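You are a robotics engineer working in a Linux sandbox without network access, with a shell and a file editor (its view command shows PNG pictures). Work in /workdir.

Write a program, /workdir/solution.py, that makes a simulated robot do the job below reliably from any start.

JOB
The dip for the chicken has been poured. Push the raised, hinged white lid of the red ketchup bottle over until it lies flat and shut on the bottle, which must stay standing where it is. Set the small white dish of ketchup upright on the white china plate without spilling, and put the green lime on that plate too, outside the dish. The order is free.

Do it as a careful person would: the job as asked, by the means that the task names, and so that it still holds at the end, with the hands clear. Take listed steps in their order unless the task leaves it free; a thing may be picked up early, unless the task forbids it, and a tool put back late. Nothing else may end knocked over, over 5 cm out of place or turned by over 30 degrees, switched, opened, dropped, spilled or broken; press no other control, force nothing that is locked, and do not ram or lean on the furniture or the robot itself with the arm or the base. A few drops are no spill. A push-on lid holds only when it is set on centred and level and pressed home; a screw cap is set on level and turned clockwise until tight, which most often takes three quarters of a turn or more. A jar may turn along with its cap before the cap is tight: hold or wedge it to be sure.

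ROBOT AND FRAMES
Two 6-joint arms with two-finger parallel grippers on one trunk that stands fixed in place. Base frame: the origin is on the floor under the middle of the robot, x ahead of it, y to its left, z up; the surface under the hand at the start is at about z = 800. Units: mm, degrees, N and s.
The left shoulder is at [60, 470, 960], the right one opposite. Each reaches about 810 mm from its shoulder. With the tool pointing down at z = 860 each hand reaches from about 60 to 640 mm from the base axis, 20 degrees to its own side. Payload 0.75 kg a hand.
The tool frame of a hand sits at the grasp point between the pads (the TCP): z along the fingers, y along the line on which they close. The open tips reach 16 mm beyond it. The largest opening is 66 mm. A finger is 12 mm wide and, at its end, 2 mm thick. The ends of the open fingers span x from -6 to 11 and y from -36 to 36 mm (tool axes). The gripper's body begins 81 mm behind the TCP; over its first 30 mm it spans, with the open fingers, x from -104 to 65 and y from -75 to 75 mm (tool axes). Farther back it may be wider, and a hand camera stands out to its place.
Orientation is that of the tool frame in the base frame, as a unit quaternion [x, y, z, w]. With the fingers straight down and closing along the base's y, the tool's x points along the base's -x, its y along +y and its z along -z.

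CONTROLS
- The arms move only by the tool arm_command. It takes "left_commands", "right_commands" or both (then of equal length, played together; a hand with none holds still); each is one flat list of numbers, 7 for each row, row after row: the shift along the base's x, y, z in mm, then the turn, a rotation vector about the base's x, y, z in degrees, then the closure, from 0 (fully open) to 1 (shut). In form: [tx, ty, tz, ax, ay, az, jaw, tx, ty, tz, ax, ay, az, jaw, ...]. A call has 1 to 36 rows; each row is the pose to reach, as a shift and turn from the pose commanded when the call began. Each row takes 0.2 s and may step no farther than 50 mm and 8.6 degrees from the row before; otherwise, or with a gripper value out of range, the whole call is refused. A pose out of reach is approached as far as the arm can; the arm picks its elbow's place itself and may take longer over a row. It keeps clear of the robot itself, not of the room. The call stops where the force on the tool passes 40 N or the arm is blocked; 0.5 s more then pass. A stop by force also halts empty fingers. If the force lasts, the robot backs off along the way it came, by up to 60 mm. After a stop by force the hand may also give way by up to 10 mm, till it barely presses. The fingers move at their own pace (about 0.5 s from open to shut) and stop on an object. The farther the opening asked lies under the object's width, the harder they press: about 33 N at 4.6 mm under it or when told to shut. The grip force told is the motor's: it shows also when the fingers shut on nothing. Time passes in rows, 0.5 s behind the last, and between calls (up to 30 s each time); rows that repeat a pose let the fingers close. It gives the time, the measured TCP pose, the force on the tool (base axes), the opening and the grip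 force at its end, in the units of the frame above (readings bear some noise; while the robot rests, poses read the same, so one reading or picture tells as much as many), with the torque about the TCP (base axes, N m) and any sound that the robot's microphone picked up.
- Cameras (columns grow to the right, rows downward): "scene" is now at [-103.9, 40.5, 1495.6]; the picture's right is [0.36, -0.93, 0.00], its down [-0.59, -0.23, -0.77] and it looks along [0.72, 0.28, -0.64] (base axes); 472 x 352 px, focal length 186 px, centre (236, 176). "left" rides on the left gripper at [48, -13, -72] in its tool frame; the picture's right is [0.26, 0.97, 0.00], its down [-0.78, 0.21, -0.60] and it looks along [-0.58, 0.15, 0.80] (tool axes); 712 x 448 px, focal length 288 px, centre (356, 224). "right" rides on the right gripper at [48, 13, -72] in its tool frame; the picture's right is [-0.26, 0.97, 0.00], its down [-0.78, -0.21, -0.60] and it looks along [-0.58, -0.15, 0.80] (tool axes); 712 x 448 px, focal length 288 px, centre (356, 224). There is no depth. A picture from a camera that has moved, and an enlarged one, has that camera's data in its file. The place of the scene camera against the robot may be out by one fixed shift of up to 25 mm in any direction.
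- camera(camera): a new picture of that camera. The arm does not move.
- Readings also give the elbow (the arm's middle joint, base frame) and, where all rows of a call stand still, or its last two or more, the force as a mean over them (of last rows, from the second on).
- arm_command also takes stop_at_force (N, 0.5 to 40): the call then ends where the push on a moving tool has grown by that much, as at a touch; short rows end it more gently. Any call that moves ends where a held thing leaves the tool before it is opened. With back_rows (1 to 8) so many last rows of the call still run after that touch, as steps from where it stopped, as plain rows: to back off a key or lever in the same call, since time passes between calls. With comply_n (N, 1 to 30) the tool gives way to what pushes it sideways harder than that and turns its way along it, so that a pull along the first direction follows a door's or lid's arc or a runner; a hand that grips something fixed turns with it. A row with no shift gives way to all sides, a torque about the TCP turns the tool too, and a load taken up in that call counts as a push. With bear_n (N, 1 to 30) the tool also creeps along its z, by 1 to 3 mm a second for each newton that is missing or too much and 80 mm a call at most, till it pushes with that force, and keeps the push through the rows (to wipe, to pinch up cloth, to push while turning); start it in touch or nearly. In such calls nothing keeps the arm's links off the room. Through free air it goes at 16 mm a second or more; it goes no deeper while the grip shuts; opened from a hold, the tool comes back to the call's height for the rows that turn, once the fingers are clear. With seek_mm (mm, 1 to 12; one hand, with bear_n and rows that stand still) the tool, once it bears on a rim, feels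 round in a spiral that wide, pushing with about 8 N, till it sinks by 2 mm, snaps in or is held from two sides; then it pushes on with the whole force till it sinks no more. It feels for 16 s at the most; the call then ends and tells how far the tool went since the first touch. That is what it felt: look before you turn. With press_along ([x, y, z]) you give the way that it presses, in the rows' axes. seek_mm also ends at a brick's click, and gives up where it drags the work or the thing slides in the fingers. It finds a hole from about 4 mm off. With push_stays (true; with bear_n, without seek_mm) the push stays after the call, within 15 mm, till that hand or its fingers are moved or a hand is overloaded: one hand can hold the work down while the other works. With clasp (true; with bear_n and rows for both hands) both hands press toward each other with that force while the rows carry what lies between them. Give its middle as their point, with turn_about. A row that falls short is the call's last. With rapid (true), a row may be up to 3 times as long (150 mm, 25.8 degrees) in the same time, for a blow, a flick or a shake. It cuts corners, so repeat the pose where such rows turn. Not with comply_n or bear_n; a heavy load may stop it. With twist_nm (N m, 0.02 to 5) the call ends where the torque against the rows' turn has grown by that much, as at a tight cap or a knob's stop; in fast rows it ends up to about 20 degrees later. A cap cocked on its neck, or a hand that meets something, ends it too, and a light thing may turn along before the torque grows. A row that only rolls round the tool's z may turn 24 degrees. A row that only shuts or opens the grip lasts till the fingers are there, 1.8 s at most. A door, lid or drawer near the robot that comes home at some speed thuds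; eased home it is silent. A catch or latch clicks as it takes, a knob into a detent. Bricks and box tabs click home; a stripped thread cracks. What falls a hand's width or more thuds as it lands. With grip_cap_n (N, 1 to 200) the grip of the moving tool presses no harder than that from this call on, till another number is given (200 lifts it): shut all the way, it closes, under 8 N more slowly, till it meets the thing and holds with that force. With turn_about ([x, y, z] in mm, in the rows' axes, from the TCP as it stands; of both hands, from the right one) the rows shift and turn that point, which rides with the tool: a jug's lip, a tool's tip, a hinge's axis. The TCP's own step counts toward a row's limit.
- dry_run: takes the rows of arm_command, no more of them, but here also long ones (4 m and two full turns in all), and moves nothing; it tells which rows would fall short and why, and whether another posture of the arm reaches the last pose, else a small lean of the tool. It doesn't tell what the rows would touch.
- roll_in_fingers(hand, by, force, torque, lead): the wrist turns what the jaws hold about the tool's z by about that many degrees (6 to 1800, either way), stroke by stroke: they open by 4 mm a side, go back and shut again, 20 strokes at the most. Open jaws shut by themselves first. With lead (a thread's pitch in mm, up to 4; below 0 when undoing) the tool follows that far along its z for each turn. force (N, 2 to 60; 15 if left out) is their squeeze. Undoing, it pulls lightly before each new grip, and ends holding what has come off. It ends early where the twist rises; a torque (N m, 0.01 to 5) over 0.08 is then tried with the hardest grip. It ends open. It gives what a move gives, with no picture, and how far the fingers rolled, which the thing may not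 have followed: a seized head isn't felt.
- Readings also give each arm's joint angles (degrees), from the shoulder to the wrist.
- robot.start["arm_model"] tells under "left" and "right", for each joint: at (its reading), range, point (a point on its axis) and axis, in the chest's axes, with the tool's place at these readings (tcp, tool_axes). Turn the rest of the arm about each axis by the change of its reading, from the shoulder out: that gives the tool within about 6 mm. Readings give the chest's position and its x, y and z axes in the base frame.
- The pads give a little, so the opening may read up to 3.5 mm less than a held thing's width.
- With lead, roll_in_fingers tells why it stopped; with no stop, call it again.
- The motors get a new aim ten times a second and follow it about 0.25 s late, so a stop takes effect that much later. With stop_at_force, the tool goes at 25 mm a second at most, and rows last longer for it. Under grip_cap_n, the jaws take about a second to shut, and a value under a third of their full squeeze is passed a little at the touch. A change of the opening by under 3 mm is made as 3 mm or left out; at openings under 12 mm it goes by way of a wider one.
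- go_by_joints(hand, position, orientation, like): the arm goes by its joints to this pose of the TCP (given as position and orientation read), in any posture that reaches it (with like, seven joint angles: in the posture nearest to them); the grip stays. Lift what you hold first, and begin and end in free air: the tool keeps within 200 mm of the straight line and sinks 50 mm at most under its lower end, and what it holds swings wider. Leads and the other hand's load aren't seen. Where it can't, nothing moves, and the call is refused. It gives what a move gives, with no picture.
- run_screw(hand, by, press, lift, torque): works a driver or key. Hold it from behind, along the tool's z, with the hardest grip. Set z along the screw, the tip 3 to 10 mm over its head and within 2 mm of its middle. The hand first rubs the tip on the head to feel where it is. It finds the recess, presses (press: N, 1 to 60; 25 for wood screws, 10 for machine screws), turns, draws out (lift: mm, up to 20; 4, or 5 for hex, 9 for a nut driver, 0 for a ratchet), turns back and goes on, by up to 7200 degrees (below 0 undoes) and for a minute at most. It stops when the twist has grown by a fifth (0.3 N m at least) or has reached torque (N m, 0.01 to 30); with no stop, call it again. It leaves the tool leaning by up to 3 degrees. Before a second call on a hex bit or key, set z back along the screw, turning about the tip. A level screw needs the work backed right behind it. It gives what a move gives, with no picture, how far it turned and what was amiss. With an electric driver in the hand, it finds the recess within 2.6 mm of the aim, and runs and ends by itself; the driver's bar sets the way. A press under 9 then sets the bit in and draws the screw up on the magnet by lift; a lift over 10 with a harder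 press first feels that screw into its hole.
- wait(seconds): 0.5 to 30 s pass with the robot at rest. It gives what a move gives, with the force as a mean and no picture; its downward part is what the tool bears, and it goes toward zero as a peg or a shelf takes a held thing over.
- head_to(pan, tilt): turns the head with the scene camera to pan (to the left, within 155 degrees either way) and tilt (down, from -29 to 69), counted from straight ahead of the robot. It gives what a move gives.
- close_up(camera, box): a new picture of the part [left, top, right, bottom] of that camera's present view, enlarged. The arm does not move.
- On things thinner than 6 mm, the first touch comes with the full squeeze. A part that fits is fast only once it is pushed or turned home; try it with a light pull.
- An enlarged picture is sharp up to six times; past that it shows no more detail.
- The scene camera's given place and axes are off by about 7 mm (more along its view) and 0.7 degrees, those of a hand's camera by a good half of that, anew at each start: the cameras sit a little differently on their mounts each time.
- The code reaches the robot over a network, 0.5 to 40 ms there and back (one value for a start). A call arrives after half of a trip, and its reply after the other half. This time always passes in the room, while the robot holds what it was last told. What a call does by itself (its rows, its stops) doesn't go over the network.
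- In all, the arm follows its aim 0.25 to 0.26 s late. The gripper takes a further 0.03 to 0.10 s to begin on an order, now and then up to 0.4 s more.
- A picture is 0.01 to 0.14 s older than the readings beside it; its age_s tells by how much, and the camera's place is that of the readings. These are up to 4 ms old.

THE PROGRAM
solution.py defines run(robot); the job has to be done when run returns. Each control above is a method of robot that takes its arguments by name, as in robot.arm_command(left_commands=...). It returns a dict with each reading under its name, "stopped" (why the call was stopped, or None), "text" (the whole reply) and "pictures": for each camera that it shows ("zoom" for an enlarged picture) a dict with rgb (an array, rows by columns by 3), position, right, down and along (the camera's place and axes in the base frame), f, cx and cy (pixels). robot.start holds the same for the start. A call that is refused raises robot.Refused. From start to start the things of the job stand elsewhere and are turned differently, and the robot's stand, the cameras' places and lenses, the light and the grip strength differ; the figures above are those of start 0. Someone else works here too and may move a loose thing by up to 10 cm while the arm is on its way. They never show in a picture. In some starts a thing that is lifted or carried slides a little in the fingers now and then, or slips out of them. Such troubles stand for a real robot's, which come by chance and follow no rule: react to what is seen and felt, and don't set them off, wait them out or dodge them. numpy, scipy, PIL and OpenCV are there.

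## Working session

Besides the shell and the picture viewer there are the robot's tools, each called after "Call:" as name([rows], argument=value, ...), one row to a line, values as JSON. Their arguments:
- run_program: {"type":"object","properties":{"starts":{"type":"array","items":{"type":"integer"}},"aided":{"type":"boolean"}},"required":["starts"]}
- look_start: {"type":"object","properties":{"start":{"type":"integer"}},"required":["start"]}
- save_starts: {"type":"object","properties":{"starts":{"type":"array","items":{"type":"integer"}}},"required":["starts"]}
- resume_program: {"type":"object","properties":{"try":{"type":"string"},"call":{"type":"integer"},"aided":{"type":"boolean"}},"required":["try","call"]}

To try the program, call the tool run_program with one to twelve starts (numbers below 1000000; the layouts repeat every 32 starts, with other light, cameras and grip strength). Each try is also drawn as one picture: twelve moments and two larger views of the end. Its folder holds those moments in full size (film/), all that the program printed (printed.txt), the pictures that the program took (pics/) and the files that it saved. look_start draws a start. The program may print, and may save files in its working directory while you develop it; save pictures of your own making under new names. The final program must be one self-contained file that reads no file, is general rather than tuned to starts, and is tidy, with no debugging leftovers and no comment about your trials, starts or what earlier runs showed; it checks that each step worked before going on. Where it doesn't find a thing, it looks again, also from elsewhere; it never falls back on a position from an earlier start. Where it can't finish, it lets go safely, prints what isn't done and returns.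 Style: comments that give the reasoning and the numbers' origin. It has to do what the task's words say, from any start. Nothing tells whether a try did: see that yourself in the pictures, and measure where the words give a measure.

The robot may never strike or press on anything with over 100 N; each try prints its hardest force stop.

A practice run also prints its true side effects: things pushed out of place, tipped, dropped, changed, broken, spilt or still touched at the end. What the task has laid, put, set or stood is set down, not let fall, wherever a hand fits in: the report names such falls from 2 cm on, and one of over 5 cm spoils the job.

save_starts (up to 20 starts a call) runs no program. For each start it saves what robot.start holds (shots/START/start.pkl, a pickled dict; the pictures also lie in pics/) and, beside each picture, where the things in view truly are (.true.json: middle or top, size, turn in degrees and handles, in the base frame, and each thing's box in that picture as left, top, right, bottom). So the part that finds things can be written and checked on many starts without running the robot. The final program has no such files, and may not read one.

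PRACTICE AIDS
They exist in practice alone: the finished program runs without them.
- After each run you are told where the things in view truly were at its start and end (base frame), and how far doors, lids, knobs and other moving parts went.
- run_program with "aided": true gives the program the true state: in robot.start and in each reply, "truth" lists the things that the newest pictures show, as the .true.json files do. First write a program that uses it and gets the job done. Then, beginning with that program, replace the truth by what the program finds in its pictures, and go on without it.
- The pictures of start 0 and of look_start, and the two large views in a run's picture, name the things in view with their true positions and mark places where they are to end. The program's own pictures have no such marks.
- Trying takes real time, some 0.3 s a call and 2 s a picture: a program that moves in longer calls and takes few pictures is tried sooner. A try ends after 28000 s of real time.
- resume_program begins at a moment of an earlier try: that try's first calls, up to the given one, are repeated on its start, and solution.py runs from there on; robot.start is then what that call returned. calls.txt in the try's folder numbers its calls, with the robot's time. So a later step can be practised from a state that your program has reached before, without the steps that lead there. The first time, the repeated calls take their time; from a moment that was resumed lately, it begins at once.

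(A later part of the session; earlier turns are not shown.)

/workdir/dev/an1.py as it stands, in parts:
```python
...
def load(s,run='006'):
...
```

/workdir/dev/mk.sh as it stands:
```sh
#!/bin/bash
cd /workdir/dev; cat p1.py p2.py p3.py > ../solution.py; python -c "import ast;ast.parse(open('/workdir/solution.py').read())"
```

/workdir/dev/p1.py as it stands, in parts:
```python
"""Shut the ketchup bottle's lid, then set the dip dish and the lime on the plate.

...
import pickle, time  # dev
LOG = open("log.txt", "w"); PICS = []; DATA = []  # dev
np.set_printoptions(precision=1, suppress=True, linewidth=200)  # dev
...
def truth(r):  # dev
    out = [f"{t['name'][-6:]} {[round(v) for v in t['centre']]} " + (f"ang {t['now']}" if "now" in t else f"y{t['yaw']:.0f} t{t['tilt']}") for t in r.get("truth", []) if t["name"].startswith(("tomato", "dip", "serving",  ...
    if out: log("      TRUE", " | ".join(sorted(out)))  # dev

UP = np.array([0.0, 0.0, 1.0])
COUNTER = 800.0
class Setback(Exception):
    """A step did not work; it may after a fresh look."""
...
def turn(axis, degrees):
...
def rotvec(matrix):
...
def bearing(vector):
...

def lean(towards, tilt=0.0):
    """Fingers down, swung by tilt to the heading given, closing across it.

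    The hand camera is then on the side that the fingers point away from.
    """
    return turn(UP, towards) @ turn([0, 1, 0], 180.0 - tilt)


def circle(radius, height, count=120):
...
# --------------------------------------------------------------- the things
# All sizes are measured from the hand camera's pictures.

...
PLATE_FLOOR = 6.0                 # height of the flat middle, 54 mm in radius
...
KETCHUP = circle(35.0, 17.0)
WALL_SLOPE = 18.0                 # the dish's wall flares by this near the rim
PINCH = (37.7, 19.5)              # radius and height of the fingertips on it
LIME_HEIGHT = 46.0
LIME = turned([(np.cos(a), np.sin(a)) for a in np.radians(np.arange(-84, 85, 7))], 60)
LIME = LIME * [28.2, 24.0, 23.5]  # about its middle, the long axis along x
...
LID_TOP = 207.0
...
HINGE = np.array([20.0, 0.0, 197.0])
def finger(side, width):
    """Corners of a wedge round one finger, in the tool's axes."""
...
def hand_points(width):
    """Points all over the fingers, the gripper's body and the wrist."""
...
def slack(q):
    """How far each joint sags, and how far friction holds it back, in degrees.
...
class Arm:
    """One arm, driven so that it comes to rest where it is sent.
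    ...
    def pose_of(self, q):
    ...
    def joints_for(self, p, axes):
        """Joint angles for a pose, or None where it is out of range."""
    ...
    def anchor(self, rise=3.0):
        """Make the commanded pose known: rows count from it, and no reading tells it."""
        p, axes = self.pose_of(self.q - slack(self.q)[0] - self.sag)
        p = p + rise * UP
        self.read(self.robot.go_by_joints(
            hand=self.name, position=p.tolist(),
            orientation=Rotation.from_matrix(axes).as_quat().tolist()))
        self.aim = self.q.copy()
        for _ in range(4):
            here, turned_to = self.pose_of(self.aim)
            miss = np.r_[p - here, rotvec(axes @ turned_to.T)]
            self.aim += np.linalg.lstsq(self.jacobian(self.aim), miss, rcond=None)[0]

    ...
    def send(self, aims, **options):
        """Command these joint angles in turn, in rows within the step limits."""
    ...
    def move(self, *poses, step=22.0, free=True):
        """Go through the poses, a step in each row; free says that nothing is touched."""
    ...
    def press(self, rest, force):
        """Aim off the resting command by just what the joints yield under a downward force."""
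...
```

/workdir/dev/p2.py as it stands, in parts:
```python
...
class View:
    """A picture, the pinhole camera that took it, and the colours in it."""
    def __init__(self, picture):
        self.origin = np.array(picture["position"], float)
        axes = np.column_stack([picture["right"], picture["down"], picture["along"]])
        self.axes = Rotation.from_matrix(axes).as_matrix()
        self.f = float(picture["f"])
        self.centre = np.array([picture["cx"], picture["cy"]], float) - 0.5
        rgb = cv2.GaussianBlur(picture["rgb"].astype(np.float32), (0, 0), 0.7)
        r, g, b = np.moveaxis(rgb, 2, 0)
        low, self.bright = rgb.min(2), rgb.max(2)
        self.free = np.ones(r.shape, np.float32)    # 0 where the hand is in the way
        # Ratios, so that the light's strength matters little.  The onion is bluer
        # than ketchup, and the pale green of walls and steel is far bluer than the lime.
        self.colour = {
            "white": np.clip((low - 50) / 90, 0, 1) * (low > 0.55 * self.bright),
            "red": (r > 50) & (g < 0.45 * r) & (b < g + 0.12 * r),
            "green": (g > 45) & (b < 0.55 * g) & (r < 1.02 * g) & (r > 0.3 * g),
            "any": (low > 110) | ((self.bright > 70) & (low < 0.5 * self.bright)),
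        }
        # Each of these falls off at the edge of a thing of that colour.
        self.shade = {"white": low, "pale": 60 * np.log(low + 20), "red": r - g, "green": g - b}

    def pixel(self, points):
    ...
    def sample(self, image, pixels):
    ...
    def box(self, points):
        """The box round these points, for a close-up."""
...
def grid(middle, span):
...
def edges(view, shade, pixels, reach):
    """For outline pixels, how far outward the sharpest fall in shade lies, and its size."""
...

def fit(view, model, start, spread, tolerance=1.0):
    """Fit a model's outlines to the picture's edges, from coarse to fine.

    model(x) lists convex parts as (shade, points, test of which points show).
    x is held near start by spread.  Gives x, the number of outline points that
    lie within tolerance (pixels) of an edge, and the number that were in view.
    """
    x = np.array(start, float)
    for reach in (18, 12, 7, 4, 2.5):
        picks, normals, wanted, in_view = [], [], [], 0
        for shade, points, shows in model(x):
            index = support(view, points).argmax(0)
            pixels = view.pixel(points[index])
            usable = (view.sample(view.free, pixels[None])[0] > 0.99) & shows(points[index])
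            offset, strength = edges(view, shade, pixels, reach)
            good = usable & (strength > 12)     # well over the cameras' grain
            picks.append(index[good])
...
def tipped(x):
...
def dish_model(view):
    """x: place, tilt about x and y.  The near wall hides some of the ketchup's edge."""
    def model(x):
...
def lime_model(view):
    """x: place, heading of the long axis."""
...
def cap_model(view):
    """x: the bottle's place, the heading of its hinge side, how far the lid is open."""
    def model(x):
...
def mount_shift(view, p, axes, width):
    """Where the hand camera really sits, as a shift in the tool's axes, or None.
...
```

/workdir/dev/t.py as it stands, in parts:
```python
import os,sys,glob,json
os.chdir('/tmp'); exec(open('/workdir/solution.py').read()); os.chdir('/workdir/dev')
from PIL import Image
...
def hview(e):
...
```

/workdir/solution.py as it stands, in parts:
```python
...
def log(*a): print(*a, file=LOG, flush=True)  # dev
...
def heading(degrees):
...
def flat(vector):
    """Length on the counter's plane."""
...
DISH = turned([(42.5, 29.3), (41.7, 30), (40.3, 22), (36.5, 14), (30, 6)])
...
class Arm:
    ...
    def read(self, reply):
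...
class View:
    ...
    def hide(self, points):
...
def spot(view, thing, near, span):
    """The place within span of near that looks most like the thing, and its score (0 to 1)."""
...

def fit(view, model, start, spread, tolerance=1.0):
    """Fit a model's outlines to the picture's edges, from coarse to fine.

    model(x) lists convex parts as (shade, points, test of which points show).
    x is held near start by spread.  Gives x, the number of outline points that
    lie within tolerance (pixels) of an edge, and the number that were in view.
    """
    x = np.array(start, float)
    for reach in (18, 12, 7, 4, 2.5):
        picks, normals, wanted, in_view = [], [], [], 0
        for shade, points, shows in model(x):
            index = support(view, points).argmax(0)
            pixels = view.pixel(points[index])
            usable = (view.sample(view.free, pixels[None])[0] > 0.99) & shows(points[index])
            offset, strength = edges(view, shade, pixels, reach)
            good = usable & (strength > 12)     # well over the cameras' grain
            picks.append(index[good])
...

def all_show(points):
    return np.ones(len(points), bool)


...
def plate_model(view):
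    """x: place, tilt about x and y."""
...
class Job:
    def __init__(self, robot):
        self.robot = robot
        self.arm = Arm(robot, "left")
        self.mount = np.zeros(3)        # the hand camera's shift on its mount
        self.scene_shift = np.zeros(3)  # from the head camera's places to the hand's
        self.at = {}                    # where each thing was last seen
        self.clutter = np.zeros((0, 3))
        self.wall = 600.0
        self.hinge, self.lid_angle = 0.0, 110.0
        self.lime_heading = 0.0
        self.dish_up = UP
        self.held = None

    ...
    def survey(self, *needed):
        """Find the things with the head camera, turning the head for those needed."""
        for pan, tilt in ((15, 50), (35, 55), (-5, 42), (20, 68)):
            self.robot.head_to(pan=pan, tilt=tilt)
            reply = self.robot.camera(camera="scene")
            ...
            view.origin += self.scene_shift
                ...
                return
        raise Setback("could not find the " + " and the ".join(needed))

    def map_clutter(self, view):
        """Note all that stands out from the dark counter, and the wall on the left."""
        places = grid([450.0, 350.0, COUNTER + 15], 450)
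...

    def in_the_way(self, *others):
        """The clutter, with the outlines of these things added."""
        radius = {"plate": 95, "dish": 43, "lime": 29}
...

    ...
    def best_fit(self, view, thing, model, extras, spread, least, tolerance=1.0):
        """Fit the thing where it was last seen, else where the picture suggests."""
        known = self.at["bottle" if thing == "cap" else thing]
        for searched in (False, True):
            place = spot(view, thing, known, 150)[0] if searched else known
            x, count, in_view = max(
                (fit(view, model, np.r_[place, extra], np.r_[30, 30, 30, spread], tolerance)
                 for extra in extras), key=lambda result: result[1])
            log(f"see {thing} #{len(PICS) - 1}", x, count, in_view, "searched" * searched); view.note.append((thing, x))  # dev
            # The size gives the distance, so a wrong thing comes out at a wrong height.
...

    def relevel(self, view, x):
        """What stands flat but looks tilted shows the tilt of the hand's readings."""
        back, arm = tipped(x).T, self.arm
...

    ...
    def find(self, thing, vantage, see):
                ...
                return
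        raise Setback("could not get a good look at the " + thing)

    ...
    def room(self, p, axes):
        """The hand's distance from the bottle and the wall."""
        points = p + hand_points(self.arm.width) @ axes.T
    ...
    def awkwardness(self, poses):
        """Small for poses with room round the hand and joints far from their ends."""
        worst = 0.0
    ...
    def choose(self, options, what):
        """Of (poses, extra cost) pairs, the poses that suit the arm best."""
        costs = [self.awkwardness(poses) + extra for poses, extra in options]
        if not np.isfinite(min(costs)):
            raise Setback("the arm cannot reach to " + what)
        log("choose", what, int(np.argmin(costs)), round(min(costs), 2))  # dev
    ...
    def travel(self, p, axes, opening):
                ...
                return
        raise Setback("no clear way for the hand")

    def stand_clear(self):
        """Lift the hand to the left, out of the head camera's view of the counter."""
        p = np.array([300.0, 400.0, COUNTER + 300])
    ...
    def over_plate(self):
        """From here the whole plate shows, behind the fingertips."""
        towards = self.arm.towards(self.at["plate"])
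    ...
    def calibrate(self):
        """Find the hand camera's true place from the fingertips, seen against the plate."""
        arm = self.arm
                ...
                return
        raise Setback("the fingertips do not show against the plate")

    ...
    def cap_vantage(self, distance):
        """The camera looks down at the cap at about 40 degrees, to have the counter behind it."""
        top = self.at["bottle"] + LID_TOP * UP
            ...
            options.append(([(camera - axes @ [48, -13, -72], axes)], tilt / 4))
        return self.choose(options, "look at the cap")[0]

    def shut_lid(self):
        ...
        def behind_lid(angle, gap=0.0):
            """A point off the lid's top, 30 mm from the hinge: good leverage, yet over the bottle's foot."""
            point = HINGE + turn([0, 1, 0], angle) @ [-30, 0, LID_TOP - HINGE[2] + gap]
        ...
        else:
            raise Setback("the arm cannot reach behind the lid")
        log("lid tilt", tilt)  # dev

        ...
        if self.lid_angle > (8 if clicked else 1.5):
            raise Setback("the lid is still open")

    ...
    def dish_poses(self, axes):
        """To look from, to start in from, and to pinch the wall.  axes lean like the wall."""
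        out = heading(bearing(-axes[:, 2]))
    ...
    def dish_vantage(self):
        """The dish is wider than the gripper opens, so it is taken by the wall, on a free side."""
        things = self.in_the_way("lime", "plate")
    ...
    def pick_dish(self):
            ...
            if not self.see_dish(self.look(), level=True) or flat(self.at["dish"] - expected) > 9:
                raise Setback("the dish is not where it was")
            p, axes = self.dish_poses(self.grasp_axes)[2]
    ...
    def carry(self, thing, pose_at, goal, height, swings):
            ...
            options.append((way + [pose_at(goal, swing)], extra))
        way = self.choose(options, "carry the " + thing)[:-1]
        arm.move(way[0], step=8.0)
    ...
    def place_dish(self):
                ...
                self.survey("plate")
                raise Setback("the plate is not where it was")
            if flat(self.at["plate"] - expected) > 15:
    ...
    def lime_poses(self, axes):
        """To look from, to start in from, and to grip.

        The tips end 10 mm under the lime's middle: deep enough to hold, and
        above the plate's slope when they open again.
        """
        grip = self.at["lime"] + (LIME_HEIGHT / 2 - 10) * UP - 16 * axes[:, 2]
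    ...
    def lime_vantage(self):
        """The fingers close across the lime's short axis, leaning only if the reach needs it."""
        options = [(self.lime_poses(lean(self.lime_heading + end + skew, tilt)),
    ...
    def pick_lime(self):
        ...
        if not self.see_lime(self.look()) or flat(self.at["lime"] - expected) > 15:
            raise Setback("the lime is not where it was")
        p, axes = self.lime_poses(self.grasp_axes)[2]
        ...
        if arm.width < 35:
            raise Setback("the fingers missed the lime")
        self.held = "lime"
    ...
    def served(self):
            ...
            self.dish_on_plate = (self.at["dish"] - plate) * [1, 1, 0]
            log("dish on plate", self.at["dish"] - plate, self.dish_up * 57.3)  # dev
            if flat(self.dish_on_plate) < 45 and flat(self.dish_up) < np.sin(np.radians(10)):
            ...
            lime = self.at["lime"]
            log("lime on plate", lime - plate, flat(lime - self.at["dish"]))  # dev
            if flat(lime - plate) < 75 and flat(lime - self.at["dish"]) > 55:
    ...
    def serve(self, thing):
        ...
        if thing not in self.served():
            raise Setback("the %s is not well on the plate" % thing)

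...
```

View /tmp/m.png

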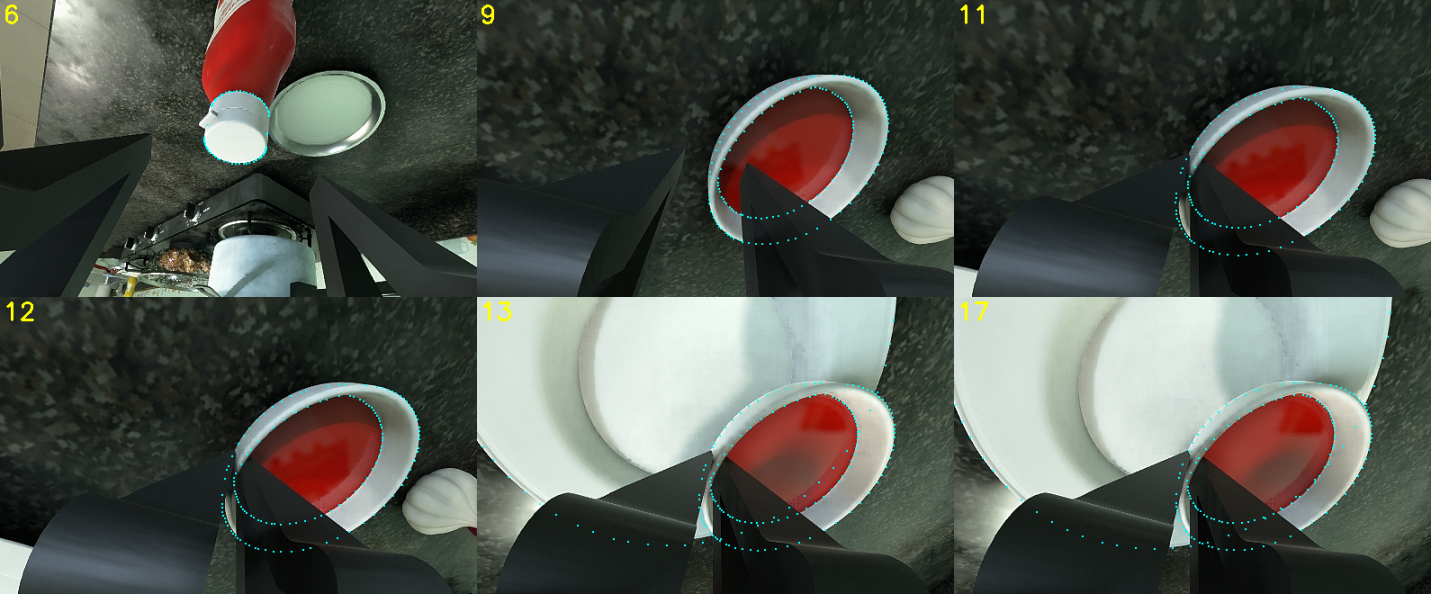

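```bash
cd /workdir/dev; cat > t5.py <<'EOF'
from t import *
import time
D=pickle.load(open(glob.glob('../runs/012*/log.pkl')[0],'rb'))
src=open('/workdir/solution.py').read()
import inspect
def mk(reaches):
    s=src[src.index('def fit('):src.index('def all_show')].replace('(18, 12, 7, 4, 2.5)',str(reaches))
    g=dict(globals()); exec(s,g); return g['fit']
rng=np.random.default_rng(0)
for reaches in((18,12,7,4,2.5),(32,18,10,5,2.5),(45,28,16,9,5,2.5),(60,40,24,12,6,2.5)):
    F=mk(reaches); out=[]
    t0=time.time();n=0
    for d in (5,10,15,20,30):
        ok=0
        for k in(13,15,17,19):
            e=D['pics'][k]; v=hview(e); xd=dict(e['fits'])['dish']; v.hide(xd[:3]+DISH)
            for a in range(0,360,60):
                x,c,iv=F(v,plate_model(v),np.r_[np.array([426.7,184.8,802])+d*heading(a),0,0],np.r_[30,30,3,.3,.3]); n+=1
                ok+=flat(x[:2]-[426.7,184.8])<2
        out.append(ok)
    print(reaches,out,(time.time()-t0)/n)
for k in(13,15,17,19):
    e=D['pics'][k]; v=hview(e); xd=dict(e['fits'])['dish']; v.hide(xd[:3]+DISH)
    print(spot(v,'plate',np.array([480,150,801.]),150))
EOF
python t5.py
```

```text
(18, 12, 7, 4, 2.5) [np.int64(24), np.int64(19), np.int64(8), np.int64(4), np.int64(3)] 0.020374818642934164
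(32, 18, 10, 5, 2.5) [np.int64(24), np.int64(24), np.int64(20), np.int64(16), np.int64(9)] 0.02165980140368144
(45, 28, 16, 9, 5, 2.5) [np.int64(24), np.int64(24), np.int64(21), np.int64(19), np.int64(7)] 0.02348915735880534
(60, 40, 24, 12, 6, 2.5) [np.int64(24), np.int64(24), np.int64(24), np.int64(23), np.int64(16)] 0.023715710639953612
(array([432., 159., 801.]), np.float64(0.79789871140322))
(array([432., 165., 801.]), np.float64(0.8297463292496976))
(array([432., 165., 801.]), np.float64(0.8004430707848422))
(array([432., 165., 801.]), np.float64(0.8187790448164477))
```

```bash
cd /workdir/dev; cp p3.py p3_old.py; python - <<'EOF'
import re
p=open('p1.py').read()
p=p.replace("WALL_SLOPE = 18.0 ","WALL_SLOPE = 14.0 ").replace("PINCH = (37.7, 19.5)","PINCH = (36.3, 20.0)")
p=p.replace('''def lean(towards''','''def uprighting(up):
    """The turn that brings a slightly tilted axis upright."""
    return turn(np.cross(up, UP), np.degrees(1))


def lean(towards''')
p=p.replace('''        p, axes = self.pose_of(self.q - slack(self.q)[0] - self.sag)
        p = p + rise * UP
''','''        self.aim = self.q - slack(self.q)[0] - self.sag
        p, axes = self.pose_of(self.aim)
        p = p + rise * UP
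''').replace('''        self.aim = self.q.copy()
        for _ in range(4):''','''        for _ in range(4):''')
open('p1.py','w').write(p)
p=open('p2.py').read()
p=p.replace('''            "any": (low > 110) | ((self.bright > 70) & (low < 0.5 * self.bright)),
''','')
p=p.replace('''def fit(view, model, start, spread, tolerance=1.0):''','''def fit(view, model, start, spread, capture=10.0, tolerance=1.0):''')
p=p.replace('''    x is held near start by spread.  Gives x, the number of outline points that
    lie within tolerance (pixels) of an edge, and the number that were in view.
    """
    x = np.array(start, float)
    for reach in (18, 12, 7, 4, 2.5):''','''    x is held near start by spread, and edges are sought up to capture (mm) away.
    Gives x, the number of outline points that lie within tolerance (pixels) of
    an edge, and the number that were in view.
    """
    x = np.array(start, float)
    distance = np.linalg.norm(model(x)[0][1].mean(0) - view.origin)
    for reach in np.geomspace(capture * view.f / distance, 2.5, 6):''')
open('p2.py','w').write(p)
EOF
cat > p3.py <<'EOF'

# ------------------------------------------------------------------ the job

# The plate's well is about 130 mm across and the dish and the lime take 140 at
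# the height of the dish's rim, so they go on opposite sides of the middle.
DISH_OFF_MIDDLE = 25.0
LIME_FROM_DISH = 73.0
RADIUS = {"plate": 95.0, "dish": 43.0, "lime": 29.0}
LOW_CARRY = 36.0                  # clears the plate's rim (24 mm), and a slip falls little
HIGH_CARRY = 64.0                 # clears a lime or a garlic bulb too
LIME_GRIP = 16.0                  # N: ample for a 70 g fruit, and no bruise
HELD_WIDTH = {"dish": 0.7, "lime": 33.0}    # fingers narrower than this have lost the thing


class Job:
    def __init__(self, robot):
        self.robot = robot
        self.arm = None
        self.mount = np.zeros(3)        # the hand camera's shift on its mount
        self.scene_shift = np.zeros(3)  # from the head camera's places to the hand's
        self.at = {}                    # where each thing was last seen
        self.clutter = np.zeros((0, 3))
        self.wall = 600.0               # the left wall's y, kept cautious until it is seen
        self.hinge, self.lid_angle = 0.0, 110.0
        self.lime_heading = 0.0
        self.dish_up = UP
        self.dish_on_plate = None       # the dish's offset from the plate's middle
        self.grasp_axes = None
        self.held = None                # what the hand holds, where in the tool's axes,
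        self.in_tool = None             # and where it was taken from
        self.taken_from = None
        self.done = set()

    # ---- looking

    def survey(self, *things):
        """Find the things with the head camera, turning the head until all have shown."""
        missing = list(things)
        for pan, tilt in ((15, 50), (35, 55), (-5, 42), (20, 68)):
            self.robot.head_to(pan=pan, tilt=tilt)
            view = View(self.robot.camera(camera="scene")["pictures"]["scene"])
            view.origin += self.scene_shift
            for thing in tuple(missing):
                place, score = spot(view, thing, np.array([380.0, 200.0, COUNTER]), 480)
                log("survey", thing, place, round(score, 2))  # dev
                if score > 0.55:
                    self.at[thing] = place
                    missing.remove(thing)
            if not len(self.clutter):
                self.map_clutter(view)
            if not missing:
                return
        raise Setback("could not find the " + " and the ".join(missing))

    def map_clutter(self, view):
        """Note all that stands out from the dark counter, and the wall on the left."""
        places = grid([450.0, 350.0, COUNTER + 15], 450)
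        bright = cv2.medianBlur(view.sample(view.bright, view.pixel(places)), 5)
        ahead = abs(places[:, 0, 0] - 450) < 170
        stands_out = bright > 1.6 * np.percentile(bright[ahead], 35) + 12
        walled = (stands_out[ahead].mean(0) > 0.8) & (places[0, :, 1] > self.arm.shoulder[1])
        if walled.any():
            self.wall = places[0, walled.argmax(), 1]
        self.clutter = places[::2, ::2][stands_out[::2, ::2]]
        for thing in RADIUS.keys() & self.at.keys():
            self.clutter = self.clutter[flat(self.clutter - self.at[thing]) > RADIUS[thing] + 16]
        log("wall", self.wall, "clutter", len(self.clutter))  # dev

    def in_the_way(self, *others):
        """The clutter, with the outlines of these things added."""
        outlines = [self.at[thing] + circle(RADIUS[thing], 0, 36) for thing in others if thing in self.at]
        return np.concatenate([self.clutter] + outlines)

    def look(self, box=None):
        """A picture of the hand camera, or a close-up, placed as truly as is known."""
        arm = self.arm
        if box is None:
            picture = self.robot.camera(camera=arm.name)["pictures"][arm.name]
        else:
            picture = self.robot.close_up(camera=arm.name, box=box)["pictures"]["zoom"]
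        view = View(picture)
        view.origin = arm.p + arm.level @ (view.origin + arm.read_axes @ self.mount - arm.p)
        view.axes = arm.level @ view.axes
        for side in (-1, 1):
            view.hide(arm.p + finger(side, arm.width) @ arm.axes.T)
        PICS.append(dict(pic=picture, origin=view.origin.copy(), axes=view.axes.copy(), p=arm.p, R=arm.axes, w=arm.width, fits=[], truth=LAST.get("truth"))); view.note = PICS[-1]["fits"]; truth(LAST)  # dev
        return view

    def best_fit(self, view, thing, model, extras, spread, least, **options):
        """Fit the thing where it was last seen, else where the picture suggests.

        extras are first guesses for the model's numbers after the place, and
        least is the number of outline points that must lie on edges.
        """
        known = self.at["bottle" if thing == "cap" else thing]
        for searched in (False, True):
            place = spot(view, thing, known, 150)[0] if searched else known
            x, count, in_view = max(
                (fit(view, model, np.r_[place, extra], spread, **options) for extra in extras),
                key=lambda result: result[1])
            log(f"see {thing} #{len(PICS) - 1}", x, count, in_view, "searched" * searched); view.note.append((thing, x))  # dev
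            # The size gives the distance, so a wrong thing comes out at a wrong height.
            if count >= max(least, 0.5 * in_view) and abs(x[2] - known[2]) < 28:
                return x
        return None

    def relevel(self, view, x):
        """What stands flat but looks tilted shows the tilt of the hand's readings."""
        back, arm = tipped(x).T, self.arm
        arm.level = back @ arm.level
        view.origin, view.axes = arm.p + back @ (view.origin - arm.p), back @ view.axes
        log("level", rotvec(arm.level))  # dev
        return arm.p + back @ (x[:3] - arm.p)

    def see_plate(self, view, whole=True):
        # Past a held thing only short arcs of the rim show: its height and tilt are then kept as known.
        spread, least = ([30, 30, 30, 5, 5], 25) if whole else ([30, 30, 3, 0.3, 0.3], 9)
        x = self.best_fit(view, "plate", plate_model(view), [(0, 0)], spread, least, capture=25.0)
        if x is None or flat(x[3:]) > 9:
            return False
        self.at["plate"] = self.relevel(view, x) if whole else x[:3]
        return True

    def see_dish(self, view, level=False):
        x = self.best_fit(view, "dish", dish_model(view), [(0, 0)], [30, 30, 30, 5, 5], 35)
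        if x is None:
            return False
        level = level and flat(x[3:]) < 6
        self.at["dish"] = self.relevel(view, x) if level else x[:3]
        self.dish_up = UP if level else tipped(x) @ UP
        return True

    def see_lime(self, view):
        # A lime is only roughly an ellipsoid, hence the wider tolerance.
        headings = [(self.lime_heading + a,) for a in (0, 60, 120)]
        x = self.best_fit(view, "lime", lime_model(view), headings, [30, 30, 30, 60], 22, tolerance=2.5)
        if x is None:
            return False
        self.at["lime"], self.lime_heading = x[:3], x[3]
        return True

    def see_cap(self, view):
        others = [(self.hinge, angle) for angle in (0, 30, 70, 110, 145)]
        others += [(self.hinge + a, 110) for a in range(30, 360, 30)]
        for guesses in ([(self.hinge, self.lid_angle)], others):
            x = self.best_fit(view, "cap", cap_model(view), guesses, [30, 30, 30, 8, 20], 45, capture=13.0)
            if x is not None:
                self.at["bottle"], self.lid_angle = x[:3], x[4]
                if self.lid_angle > 45:     # a lid that lies nearly flat doesn't show its hinge side
                    self.hinge = x[3]
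                return True
        return False

    def find(self, thing, vantage, see):
        """Go to look at a thing until it is seen where it was expected; gives that view."""
        lost = thing not in self.at
        for _ in range(4):
            if lost:
                self.stand_clear()
                self.survey(thing)
            expected = self.at[thing]
            self.travel(*vantage())
            view = self.look()
            lost = not see(view)
            if not lost and flat(self.at[thing] - expected) < 25:
                return view
        raise Setback("could not get a good look at the " + thing)

    # ---- choosing poses

    def room(self, p, axes):
        """The hand's distance from the bottle and the wall."""
        points = p + hand_points(self.arm.width) @ axes.T
        if "bottle" not in self.at:
            return self.wall - points[:, 1].max()
        height = points[:, 2] - self.at["bottle"][2]
        # The body is 82 mm wide; a raised lid stands out by 47 mm and up to 240.
        radius, top = (47, 240) if self.lid_angle > 20 else (np.where(height < 170, 43, 25), 212)
        gap = np.hypot(np.maximum(flat(points - self.at["bottle"]) - radius, 0), np.maximum(height - top, 0))
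        return min(gap.min(), self.wall - points[:, 1].max())

    def awkwardness(self, poses):
        """Small for poses with room round the hand and joints far from their ends."""
        worst = 0.0
        for pose in poses:
            q, room = self.arm.joints_for(*pose), self.room(*pose)
            if q is None or room < 10:
                return np.inf
            worst = max(worst, (q[5] / 110) ** 2 + (q[3] / 60) ** 2 + (max(35 - q[4], 0) / 15) ** 2
                        + (max(abs(q[2] - 100) - 52, 0) / 12) ** 2 + (max(50 - room, 0) / 15) ** 2)
        return worst

    def choose(self, options, what):
        """Of (poses, extra cost) pairs, the poses that suit the arm best."""
        costs = [self.awkwardness(poses) + extra for poses, extra in options]
        if not np.isfinite(min(costs)):
            raise Setback("the arm cannot reach to " + what)
        log("choose", what, int(np.argmin(costs)), round(min(costs), 2))  # dev
        return options[int(np.argmin(costs))][0]

    def travel(self, p, axes):
        """Take the empty hand to a pose: up, across by the joints while it opens, and down."""
        arm = self.arm
        if self.held:
            raise Setback("the hand still holds the " + self.held)
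        least = min(25, self.room(arm.p, arm.axes) - 3, self.room(p, axes) - 3)
        for height in COUNTER + np.array([105, 135, 170, 210, 250, 290]):
            ends = [(np.maximum(e, [-np.inf, -np.inf, height]), a) for e, a in ((arm.p, arm.axes), (p, axes))]
            joints = [arm.joints_for(*end) for end in ends]
            if joints[0] is None or joints[1] is None:
                continue
            count = 2 + int(abs(joints[1] - joints[0]).max() / 4)
            across = [(e, arm.level @ a) for e, a in map(arm.pose_of, np.linspace(*joints, count))]
            if all(self.room(*pose) > least and pose[0][2] > COUNTER + 95 for pose in across):
                if ends[0][0][2] > arm.p[2] + 5:
                    arm.move(ends[0])       # the fingers open only once they are clear
                arm.opening = 66.0
                arm.move(*across[1:], (p, axes), step=35.0)
                return
        raise Setback("no clear way for the hand")

    def stand_clear(self):
        """Lift the hand to the left, out of the head camera's view of the counter."""
        p = np.array([300.0, 400.0, COUNTER + 300])
        self.travel(p, lean(self.arm.towards(p)))

    # ---- getting ready

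    def take_arms(self):
        right = Arm(self.robot, "right")
        if right.p[1] > -400:       # it may start above the bottle
            right.move((np.array([280.0, -470.0, max(right.p[2], 1150.0)]), right.axes), step=35.0)
        self.arm = Arm(self.robot, "left")

    def over_plate(self):
        """From here the whole plate shows, behind the fingertips."""
        towards = self.arm.towards(self.at["plate"])
        leans = [(lean(towards + a, tilt), tilt / 10) for a in (0, -30, 30) for tilt in (0, 12, 24)]
        return self.choose([([(self.at["plate"] + 15 * UP - axes @ [-52, 17, 150], axes)], extra)
                            for axes, extra in leans], "the plate")[0]

    def calibrate(self):
        """Find the hand camera's true place from the fingertips, seen against the plate."""
        arm = self.arm
        for opening in (44.0, 32.0, 38.0):
            self.find("plate", self.over_plate, self.see_plate)
            # The line of sight through the tips is to meet the plate's middle.
            p, axes = self.over_plate()
            arm.opening = opening
            arm.move((p + axes @ [18, 0, 22], axes))
            tips = np.concatenate([finger(side, arm.width)[:4] for side in (-1, 1)])
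            window = np.concatenate([tips + [x, y, 0] for x in (-11, 11) for y in (-9, 9)])
            view = self.look(self.look().box(arm.p + window @ arm.axes.T))
            shift = mount_shift(view, arm.p, arm.axes, arm.width)
            if shift is not None:
                self.mount += shift
                self.see_plate(self.look())
                return
        raise Setback("the fingertips do not show against the plate")

    # ---- the lid

    def cap_vantage(self, distance):
        """The camera looks down at the cap at about 40 degrees, to have the counter behind it."""
        top = self.at["bottle"] + LID_TOP * UP
        towards = self.arm.towards(top)
        camera = top - distance * (0.77 * heading(towards) - 0.64 * UP)
        options = []
        for tilt in range(26, 60, 4):
            axes = lean(towards - 8, tilt)
            options.append(([(camera - axes @ [48, -13, -72], axes)], tilt / 4))
        return self.choose(options, "look at the cap")[0]

    def find_cap(self):
        """From afar at first; that look also tells how far the head camera's places are out."""
        if not self.scene_shift.any():
            from_scene = self.at.get("bottle")
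            self.find("bottle", lambda: self.cap_vantage(200), self.see_cap)
            if from_scene is not None:
                self.scene_shift = (self.at["bottle"] - from_scene) * [1, 1, 0]
                for thing in {"dish", "lime"} & self.at.keys():
                    self.at[thing] = self.at[thing] + self.scene_shift
                self.clutter += self.scene_shift
        self.find("bottle", lambda: self.cap_vantage(165), self.see_cap)

    def lid_stroke(self):
        """Poses that come down behind the lid, follow it round its hinge and press it home."""
        def behind_lid(angle, gap=0.0):
            """A point off the lid's top, 30 mm from the hinge: good leverage, yet over the bottle's foot."""
            point = HINGE + turn([0, 1, 0], angle) @ [-30, 0, LID_TOP - HINGE[2] + gap]
            return self.at["bottle"] + turn(UP, self.hinge) @ point

        arm = self.arm
        start = behind_lid(max(self.lid_angle, 0), 28)
        points = [np.r_[start[:2], self.at["bottle"][2] + 265], start]
        points += [behind_lid(angle) for angle in np.arange(self.lid_angle, 14, -12)]
        points += [behind_lid(0, 7), behind_lid(0, -4)]
        # The shut fingers lean out just as far as the reach needs, and touch with their lower corner.
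        for tilt in range(44, 80, 3):
            leans = [lean(arm.towards(point), tilt) for point in points]
            poses = [(point - axes @ [5, 0, 16], axes) for point, axes in zip(points, leans)]
            joints = [arm.joints_for(*pose) for pose in poses]
            if all(q is not None and q[2] > 36 for q in joints):
                log("lid tilt", tilt)  # dev
                return poses
        raise Setback("the arm cannot reach behind the lid")

    def shut_lid(self):
        arm = self.arm
        self.find_cap()
        poses = self.lid_stroke()
        arm.opening = 0.0
        arm.move(poses[0])
        arm.move(poses[1], step=10.0)
        if "truth" in self.robot.start: self.look()  # dev
        arm.heard = ""
        arm.move(*poses[2:-1], step=6.0)
        arm.move(poses[-1], step=3.0, free=False)
        # The catch's force is unknown: press a little harder each time, till it clicks.
        rest, touch = arm.aim, arm.p
        for force in (2, 4, 6, 8, 11, 14, 17, 20, 24, 28):
            if "click" in arm.heard or np.linalg.norm(arm.p - touch) > 9:   # or the bottle gives way
                break
            arm.press(rest, force)
        clicked = "click" in arm.heard
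        arm.send(np.linspace(arm.aim, rest, 4)[1:])
        arm.move((poses[-1][0] + 40 * UP, poses[-1][1]), step=10.0)
        self.lid_angle = 0.0
        self.find_cap()
        # Resting on its catch, the lid stands about 5 degrees open.
        if self.lid_angle > (8 if clicked else 1.5):
            raise Setback("the lid is still open")
        self.done.add("lid")

    # ---- picking up

    def dish_poses(self, axes):
        """To look from, to start in from, and to pinch the wall.  axes lean like the wall."""
        out, tilt = heading(bearing(-axes[:, 2])), uprighting(self.dish_up).T
        pinch = PINCH[0] * out + PINCH[1] * UP - 16 * axes[:, 2]
        return [(self.at["dish"] + tilt @ p, tilt @ axes)
                for p in (110 * UP + 20 * out, pinch - 30 * axes[:, 2], pinch)]

    def dish_vantage(self):
        """The dish is wider than the gripper opens, so it is taken by the wall, on a free side."""
        things = self.in_the_way("lime", "plate")
        self.dish_up = UP
        options = []
        for out in range(0, 360, 15):
            gap = flat(things - self.at["dish"] - 62 * heading(out)).min()
            for roll in (90, -90):
                axes = lean(out + 180, WALL_SLOPE) @ turn(UP, roll)
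                options.append((self.dish_poses(axes), (max(45 - gap, 0) / 10) ** 2))
        p, self.grasp_axes = self.choose(options, "the dish")[0]
        return p, self.grasp_axes

    def pick_dish(self):
        arm = self.arm
        self.find("dish", self.dish_vantage, lambda view: self.see_dish(view, level=True))
        arm.opening = 24.0
        arm.move(self.dish_poses(self.grasp_axes)[1], step=15.0)
        # Stopping short once lets the last millimetres be measured and made without turning round.
        for short in (6.0, 0.0):
            expected = self.at["dish"]
            if not self.see_dish(self.look(), level=True) or flat(self.at["dish"] - expected) > 9:
                raise Setback("the dish is not where it was")
            p, axes = self.dish_poses(self.grasp_axes)[2]
            arm.move((p - short * axes[:, 2], axes), step=8.0)
        self.take("dish", force=200)

    def lime_poses(self, axes):
        """To look from, to start in from, and to grip.

        The tips end 10 mm under the lime's middle: deep enough to hold, and
        above the plate's slope when they open again.
        """
        grip = self.at["lime"] + (LIME_HEIGHT / 2 - 10) * UP - 16 * axes[:, 2]
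        return [(grip - back * axes[:, 2], axes) for back in (90, 48, 0)]

    def lime_vantage(self):
        """The fingers close across the lime's short axis, leaning only if the reach needs it."""
        options = [(self.lime_poses(lean(self.lime_heading + end + skew, tilt)),
                    (tilt / 12) ** 2 + (skew / 8) ** 2)
                   for end in (0, 180) for skew in (0, -15, 15) for tilt in (0, 12, -12, 24, -24)]
        p, self.grasp_axes = self.choose(options, "the lime")[0]
        return p, self.grasp_axes

    def pick_lime(self):
        arm = self.arm
        self.find("lime", self.lime_vantage, self.see_lime)
        self.travel(*self.lime_vantage())
        arm.move(self.lime_poses(self.grasp_axes)[1], step=15.0)
        expected = self.at["lime"]
        if not self.see_lime(self.look()) or flat(self.at["lime"] - expected) > 15:
            raise Setback("the lime is not where it was")
        p, axes = self.lime_poses(self.grasp_axes)[2]
        arm.move((p - 36 * axes[:, 2], axes), (p, axes), step=8.0)
        self.take("lime", force=LIME_GRIP)

    def take(self, thing, force):
        """Grip the thing between the fingers and lift it a little."""
        arm = self.arm
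        arm.grip(0.0, rows=6, grip_cap_n=force)
        if arm.width < HELD_WIDTH[thing]:
            raise Setback("the fingers missed the " + thing)
        self.held, self.taken_from = thing, self.at[thing]
        self.in_tool = arm.axes.T @ (self.at[thing] - arm.p)
        arm.move((arm.p + 14 * UP, arm.axes), step=5.0)

    # ---- carrying and setting down

    def check_hold(self):
        """A thing that has left the fingers will be sought on the counter below them."""
        arm, thing = self.arm, self.held
        self.at[thing] = arm.p + arm.axes @ self.in_tool
        if arm.width < HELD_WIDTH[thing]:
            self.at[thing][2], self.held = self.taken_from[2], None
            raise Setback("the %s has slipped out of the fingers" % thing)

    def in_hand(self):
        """Look how the held thing sits now, for it may have slid.

        Gives the view, and a function for the hand's pose that has the thing
        level at a place, swung about the vertical by some degrees.
        """
        self.check_hold()
        arm, thing, view = self.arm, self.held, self.look()
        axes = arm.axes
        if thing == "dish":
            if self.see_dish(view):
                axes = uprighting(self.dish_up) @ axes
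            view.hide(self.at[thing] + DISH)
        else:
            self.lime_heading = bearing(axes[:, 0])
            self.see_lime(view)
            view.hide(self.at[thing] + LIME_HEIGHT / 2 * UP + LIME)
        self.in_tool = arm.axes.T @ (self.at[thing] - arm.p)
        offset = axes @ self.in_tool
        log(thing, "in hand", self.in_tool, "up", self.dish_up * 57.3)  # dev
        return view, lambda place, swing=0.0: (place - turn(UP, swing) @ offset, turn(UP, swing) @ axes)

    def carry(self, goal, swings):
        """Carry the held thing to above the goal, turning only about the vertical.

        It stays low, unless something stands close to the straight way.
        """
        arm, thing = self.arm, self.held
        pose_at = self.in_hand()[1]
        start = self.at[thing]
        others = self.in_the_way("lime" if thing == "dish" else "dish")
        gaps = np.array([flat(others - place) for place in np.linspace(start, goal, 20)])
        passed = gaps.min(0) < np.minimum(RADIUS[thing] + 40, np.minimum(gaps[0], gaps[-1]) - 3)
        height = self.at["plate"][2] + (HIGH_CARRY if passed.any() else LOW_CARRY)
        lifted, above = np.r_[start[:2], height], np.r_[goal[:2], height]
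        log("carry height", height - self.at["plate"][2])  # dev
        options = []
        for swing, extra in swings:
            way = [pose_at(lifted + s * (above - lifted), s * swing) for s in np.linspace(0, 1, 7)]
            options.append((way + [pose_at(goal, swing)], extra))
        way = self.choose(options, "carry the " + thing)[:-1]
        arm.move(way[0], step=8.0)
        arm.move(*way[1:], step=14.0)

    def let_go(self):
        """Open the fingers by only 8 mm a side, so that they touch nothing, and draw them out."""
        arm = self.arm
        self.check_hold()
        arm.grip(min(arm.width + 16, 66.0))
        self.held = None
        arm.move((arm.p - 50 * arm.axes[:, 2], arm.axes), step=8.0)

    def goal(self, thing):
        """The dish goes to the plate's far side, square to the bottle, and the lime across from it."""
        plate, dish = self.at["plate"], self.dish_on_plate
        if thing == "dish" or dish is None:
            side = heading(bearing(self.at.get("bottle", plate - [0, 1, 0]) - plate) + 90)
            dish = DISH_OFF_MIDDLE * side * np.sign(side[0])
        offset = dish if thing == "dish" else dish - LIME_FROM_DISH * heading(bearing(dish))
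        return plate + offset + PLATE_FLOOR * UP

    def place(self):
        arm, thing = self.arm, self.held
        if thing == "dish":
            swings = [(a, (a / 60) ** 2) for a in range(-150, 151, 15)]
        else:
            # One end points at the dish, so that neither finger comes between the two.
            along = (bearing(self.goal(thing) - self.at["plate"]) - bearing(arm.axes[:, 0]) + 90) % 180 - 90
            swings = [(along + a + skew, (skew / 8) ** 2) for a in (0, -180, 180) for skew in (0, -15, 15)]
        self.carry(self.goal(thing), swings)
        # The last aim lies a little under the plate's floor, so that the thing is sure to stand.
        for gap in (18.0, -2.5):
            view, pose_at = self.in_hand()
            expected = self.at["plate"]
            seen = self.see_plate(view, whole=False)
            if not seen:
                self.survey("plate")
            if not seen or flat(self.at["plate"] - expected) > 15:
                raise Setback("the plate is not where it was")
            arm.move(pose_at(self.goal(thing) + gap * UP), step=4.0, free=gap > 0)
        self.see_plate(self.in_hand()[0], False)  # dev
        self.let_go()

    def put_back(self):
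        """Return what the hand still holds to where it stood."""
        if self.held:
            self.carry(self.taken_from, [(a, (a / 60) ** 2) for a in range(-150, 151, 15)])
            self.arm.move(self.in_hand()[1](self.taken_from - 2.5 * UP), step=4.0, free=False)
            self.let_go()

    # ---- checking

    def check_plate(self):
        """Look at the plate, and note which things are on it as they should be."""
        view = self.find("plate", self.over_plate, self.see_plate)
        plate = self.at["plate"]
        self.done -= {"dish", "lime"}
        self.dish_on_plate = None
        near = [thing for thing in self.at if flat(self.at[thing] - plate) < 150]
        if "dish" in near and self.see_dish(view):
            log("dish on plate", self.at["dish"] - plate, self.dish_up * 57.3)  # dev
            if flat(self.at["dish"] - plate) < 45 and flat(self.dish_up) < np.sin(np.radians(10)):
                self.dish_on_plate = (self.at["dish"] - plate) * [1, 1, 0]
                self.done.add("dish")
        if "lime" in near and self.see_lime(view):
            lime = self.at["lime"]
            log("lime on plate", lime - plate, flat(lime - self.at["dish"]))  # dev
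            if flat(lime - plate) < 75 and flat(lime - self.at.get("dish", np.inf * UP)) > 55:
                self.done.add("lime")

    def serve(self, thing):
        if "plate" not in self.at:
            self.find("plate", self.over_plate, self.see_plate)
        if not self.held:
            self.pick_dish() if thing == "dish" else self.pick_lime()
        self.place()
        self.check_plate()
        if thing not in self.done:
            raise Setback("the %s is not well on the plate" % thing)

    def attempt(self, step, *arguments, tries=6):
        for _ in range(tries):
            try:
                step(*arguments)
                return True
            except (Setback, self.robot.Refused) as trouble:
                print("%s: %s" % (step.__name__, trouble))
                log("SETBACK", step.__name__, trouble)  # dev
        return False


TASKS = {"lid": "the bottle's lid is not shut", "dish": "the dish is not on the plate",
         "lime": "the lime is not on the plate"}


def run(robot):
    job = Job(robot)
    if job.attempt(job.take_arms, tries=2):
        job.attempt(job.survey, "plate", "dish", "lime", "bottle", tries=1)
        job.attempt(job.calibrate, tries=2)
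        job.attempt(job.shut_lid, tries=4)
        # Twice round, in case setting one thing down has pushed the other.
        for thing in ("dish", "lime") * 2:
            if thing not in job.done and not job.held and not job.attempt(job.serve, thing):
                job.attempt(job.put_back, tries=3)
        job.attempt(job.stand_clear, tries=2)
    for task, complaint in TASKS.items():
        if task not in job.done:
            print("Not done: " + complaint)
_run = run  # dev
class Spy:  # dev
    def __init__(self, robot): self.r = robot  # dev
    def __getattr__(self, name):  # dev
        f = getattr(self.r, name)  # dev
        if name in ("start", "Refused"): return f  # dev
        def g(**k):  # dev
            out = f(**k); LAST.clear(); LAST.update(out); return out  # dev
        return g  # dev
def run(robot):  # dev
    try: _run(Spy(robot))  # dev
    finally: pickle.dump(dict(pics=PICS, data=DATA), open("log.pkl", "wb"))  # dev
EOF
sed -i 's/PICS = \[\]; DATA = \[\]/PICS = []; DATA = []; LAST = {}/' p1.py
python - <<'EOF'
p=open('/workdir/dev/p1.py').read()
p=p.replace('''    if out: log("      TRUE", " | ".join(sorted(out)))  # dev''','''    new = [o for o in sorted(out) if o not in SEEN[-12:]]; SEEN.extend(new)  # dev
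    if new: log("      TRUE", " | ".join(new))  # dev''').replace("LAST = {}","LAST = {}; SEEN = []")
open('/workdir/dev/p1.py','w').write(p)
EOF
./mk.sh
```

```text
(no output)
```

Call:
run_program(starts=[1], aided=true)

```text
start 1: the program ran to its end; ended at 243 s after 135 calls; force stops 0; side effects: ketchup tipped; ketchup was pushed out of place; picture: runs/013_start1/film.png
truly, at the start (base frame, mm): tomato ketchup bottle flip lid middle [431.0, 7.0, 1014.0], turned to 110.0 degrees (shut 0.0, open 150.0); dip dish middle [427.0, 396.0, 815.0], turned 150.0 degrees; serving plate middle [430.0, 187.0, 812.0], turned -90.0 degrees; lime middle [272.0, 227.0, 823.0], turned -135.0 degrees; skimmer middle [624.0, -305.0, 1054.0], turned 136.0 degrees; fried drumstick middle [615.0, -562.0, 936.0], turned -90.0 degrees; fried thigh middle [644.0, -495.0, 943.0], turned -90.0 degrees; left burner knob middle [575.0, -400.0, 858.0], turned to -0.0 degrees (shut 0.0, open 170.0); mesh colander middle [659.0, -552.0, 945.0], turned -90.0 degrees; long fried chicken piece middle [715.0, -386.0, 1072.0], turned -90.0 degrees; middle burner knob middle [567.0, -630.0, 858.0], turned to -0.0 degrees (shut 0.0, open 170.0); tomato ketchup bottle middle [400.0, 7.0, 898.0], turned -90.0 degrees; small fried chicken piece middle [692.0, -477.0, 944.0], turned -89.0 degrees; fried drumstick middle [681.0, -553.0, 938.0], turned -90.0 degrees; fried thigh middle [665.0, -611.0, 938.0], turned -90.0 degrees
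truly, at the end (base frame, mm): tomato ketchup bottle flip lid middle [163.0, -4.0, 857.0], turned to 114.2 degrees (shut 0.0, open 150.0); dip dish middle [447.0, 166.0, 821.0], turned 147.0 degrees; serving plate middle [429.0, 188.0, 812.0], turned -90.0 degrees; lime middle [405.0, 221.0, 832.0], turned -49.0 degrees; garlic bulb middle [540.0, 502.0, 826.0], turned -90.0 degrees; skimmer middle [624.0, -305.0, 1054.0], turned 136.0 degrees; fried drumstick middle [615.0, -562.0, 936.0], turned -90.0 degrees; fried thigh middle [644.0, -495.0, 943.0], turned -90.0 degrees; left burner knob middle [575.0, -400.0, 858.0], turned to -0.0 degrees (shut 0.0, open 170.0); mesh colander middle [659.0, -552.0, 945.0], turned -90.0 degrees; onion middle [590.0, 577.0, 839.0], turned -90.0 degrees; long fried chicken piece middle [715.0, -386.0, 1072.0], turned -90.0 degrees; middle burner knob middle [567.0, -630.0, 858.0], turned to -0.0 degrees (shut 0.0, open 170.0); small fried chicken piece middle [692.0, -477.0, 944.0], turned -89.0 degrees; fried drumstick middle [681.0, -553.0, 938.0], turned -90.0 degrees
truly, parts that move: tomato ketchup bottle flip lid turns from 0 (shut) to 150 (open) degrees: 110 at the start, 110 to 123 on the way, 114.2 at the end; left burner knob turns from 0 (shut) to 170 (open) degrees: -0 at the start, -0 to -0 on the way, -0 at the end; middle burner knob turns from 0 (shut) to 170 (open) degrees: -0 at the start, -0 to -0 on the way, -0 at the end; top left unit drawer slides from 0 (shut) to 595 (open) mm: 0 at the start, 0 to 0 on the way, 0 at the end; red pressure pin slides from 0 (shut) to 7 (open) mm: -0 at the start, -0 to -0 on the way, -0 at the end; second left unit drawer slides from 0 (shut) to 595 (open) mm: 0 at the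 start, 0 to 0 on the way, 0 at the end
shut_lid: could not get a good look at the bottle
shut_lid: could not get a good look at the bottle
shut_lid: could not get a good look at the bottle
shut_lid: could not get a good look at the bottle
solution.py:1013: RuntimeWarning: invalid value encountered in multiply
  if flat(lime - plate) < 75 and flat(lime - self.at.get("dish", np.inf * UP)) > 55:
Not done: the bottle's lid is not shut
```

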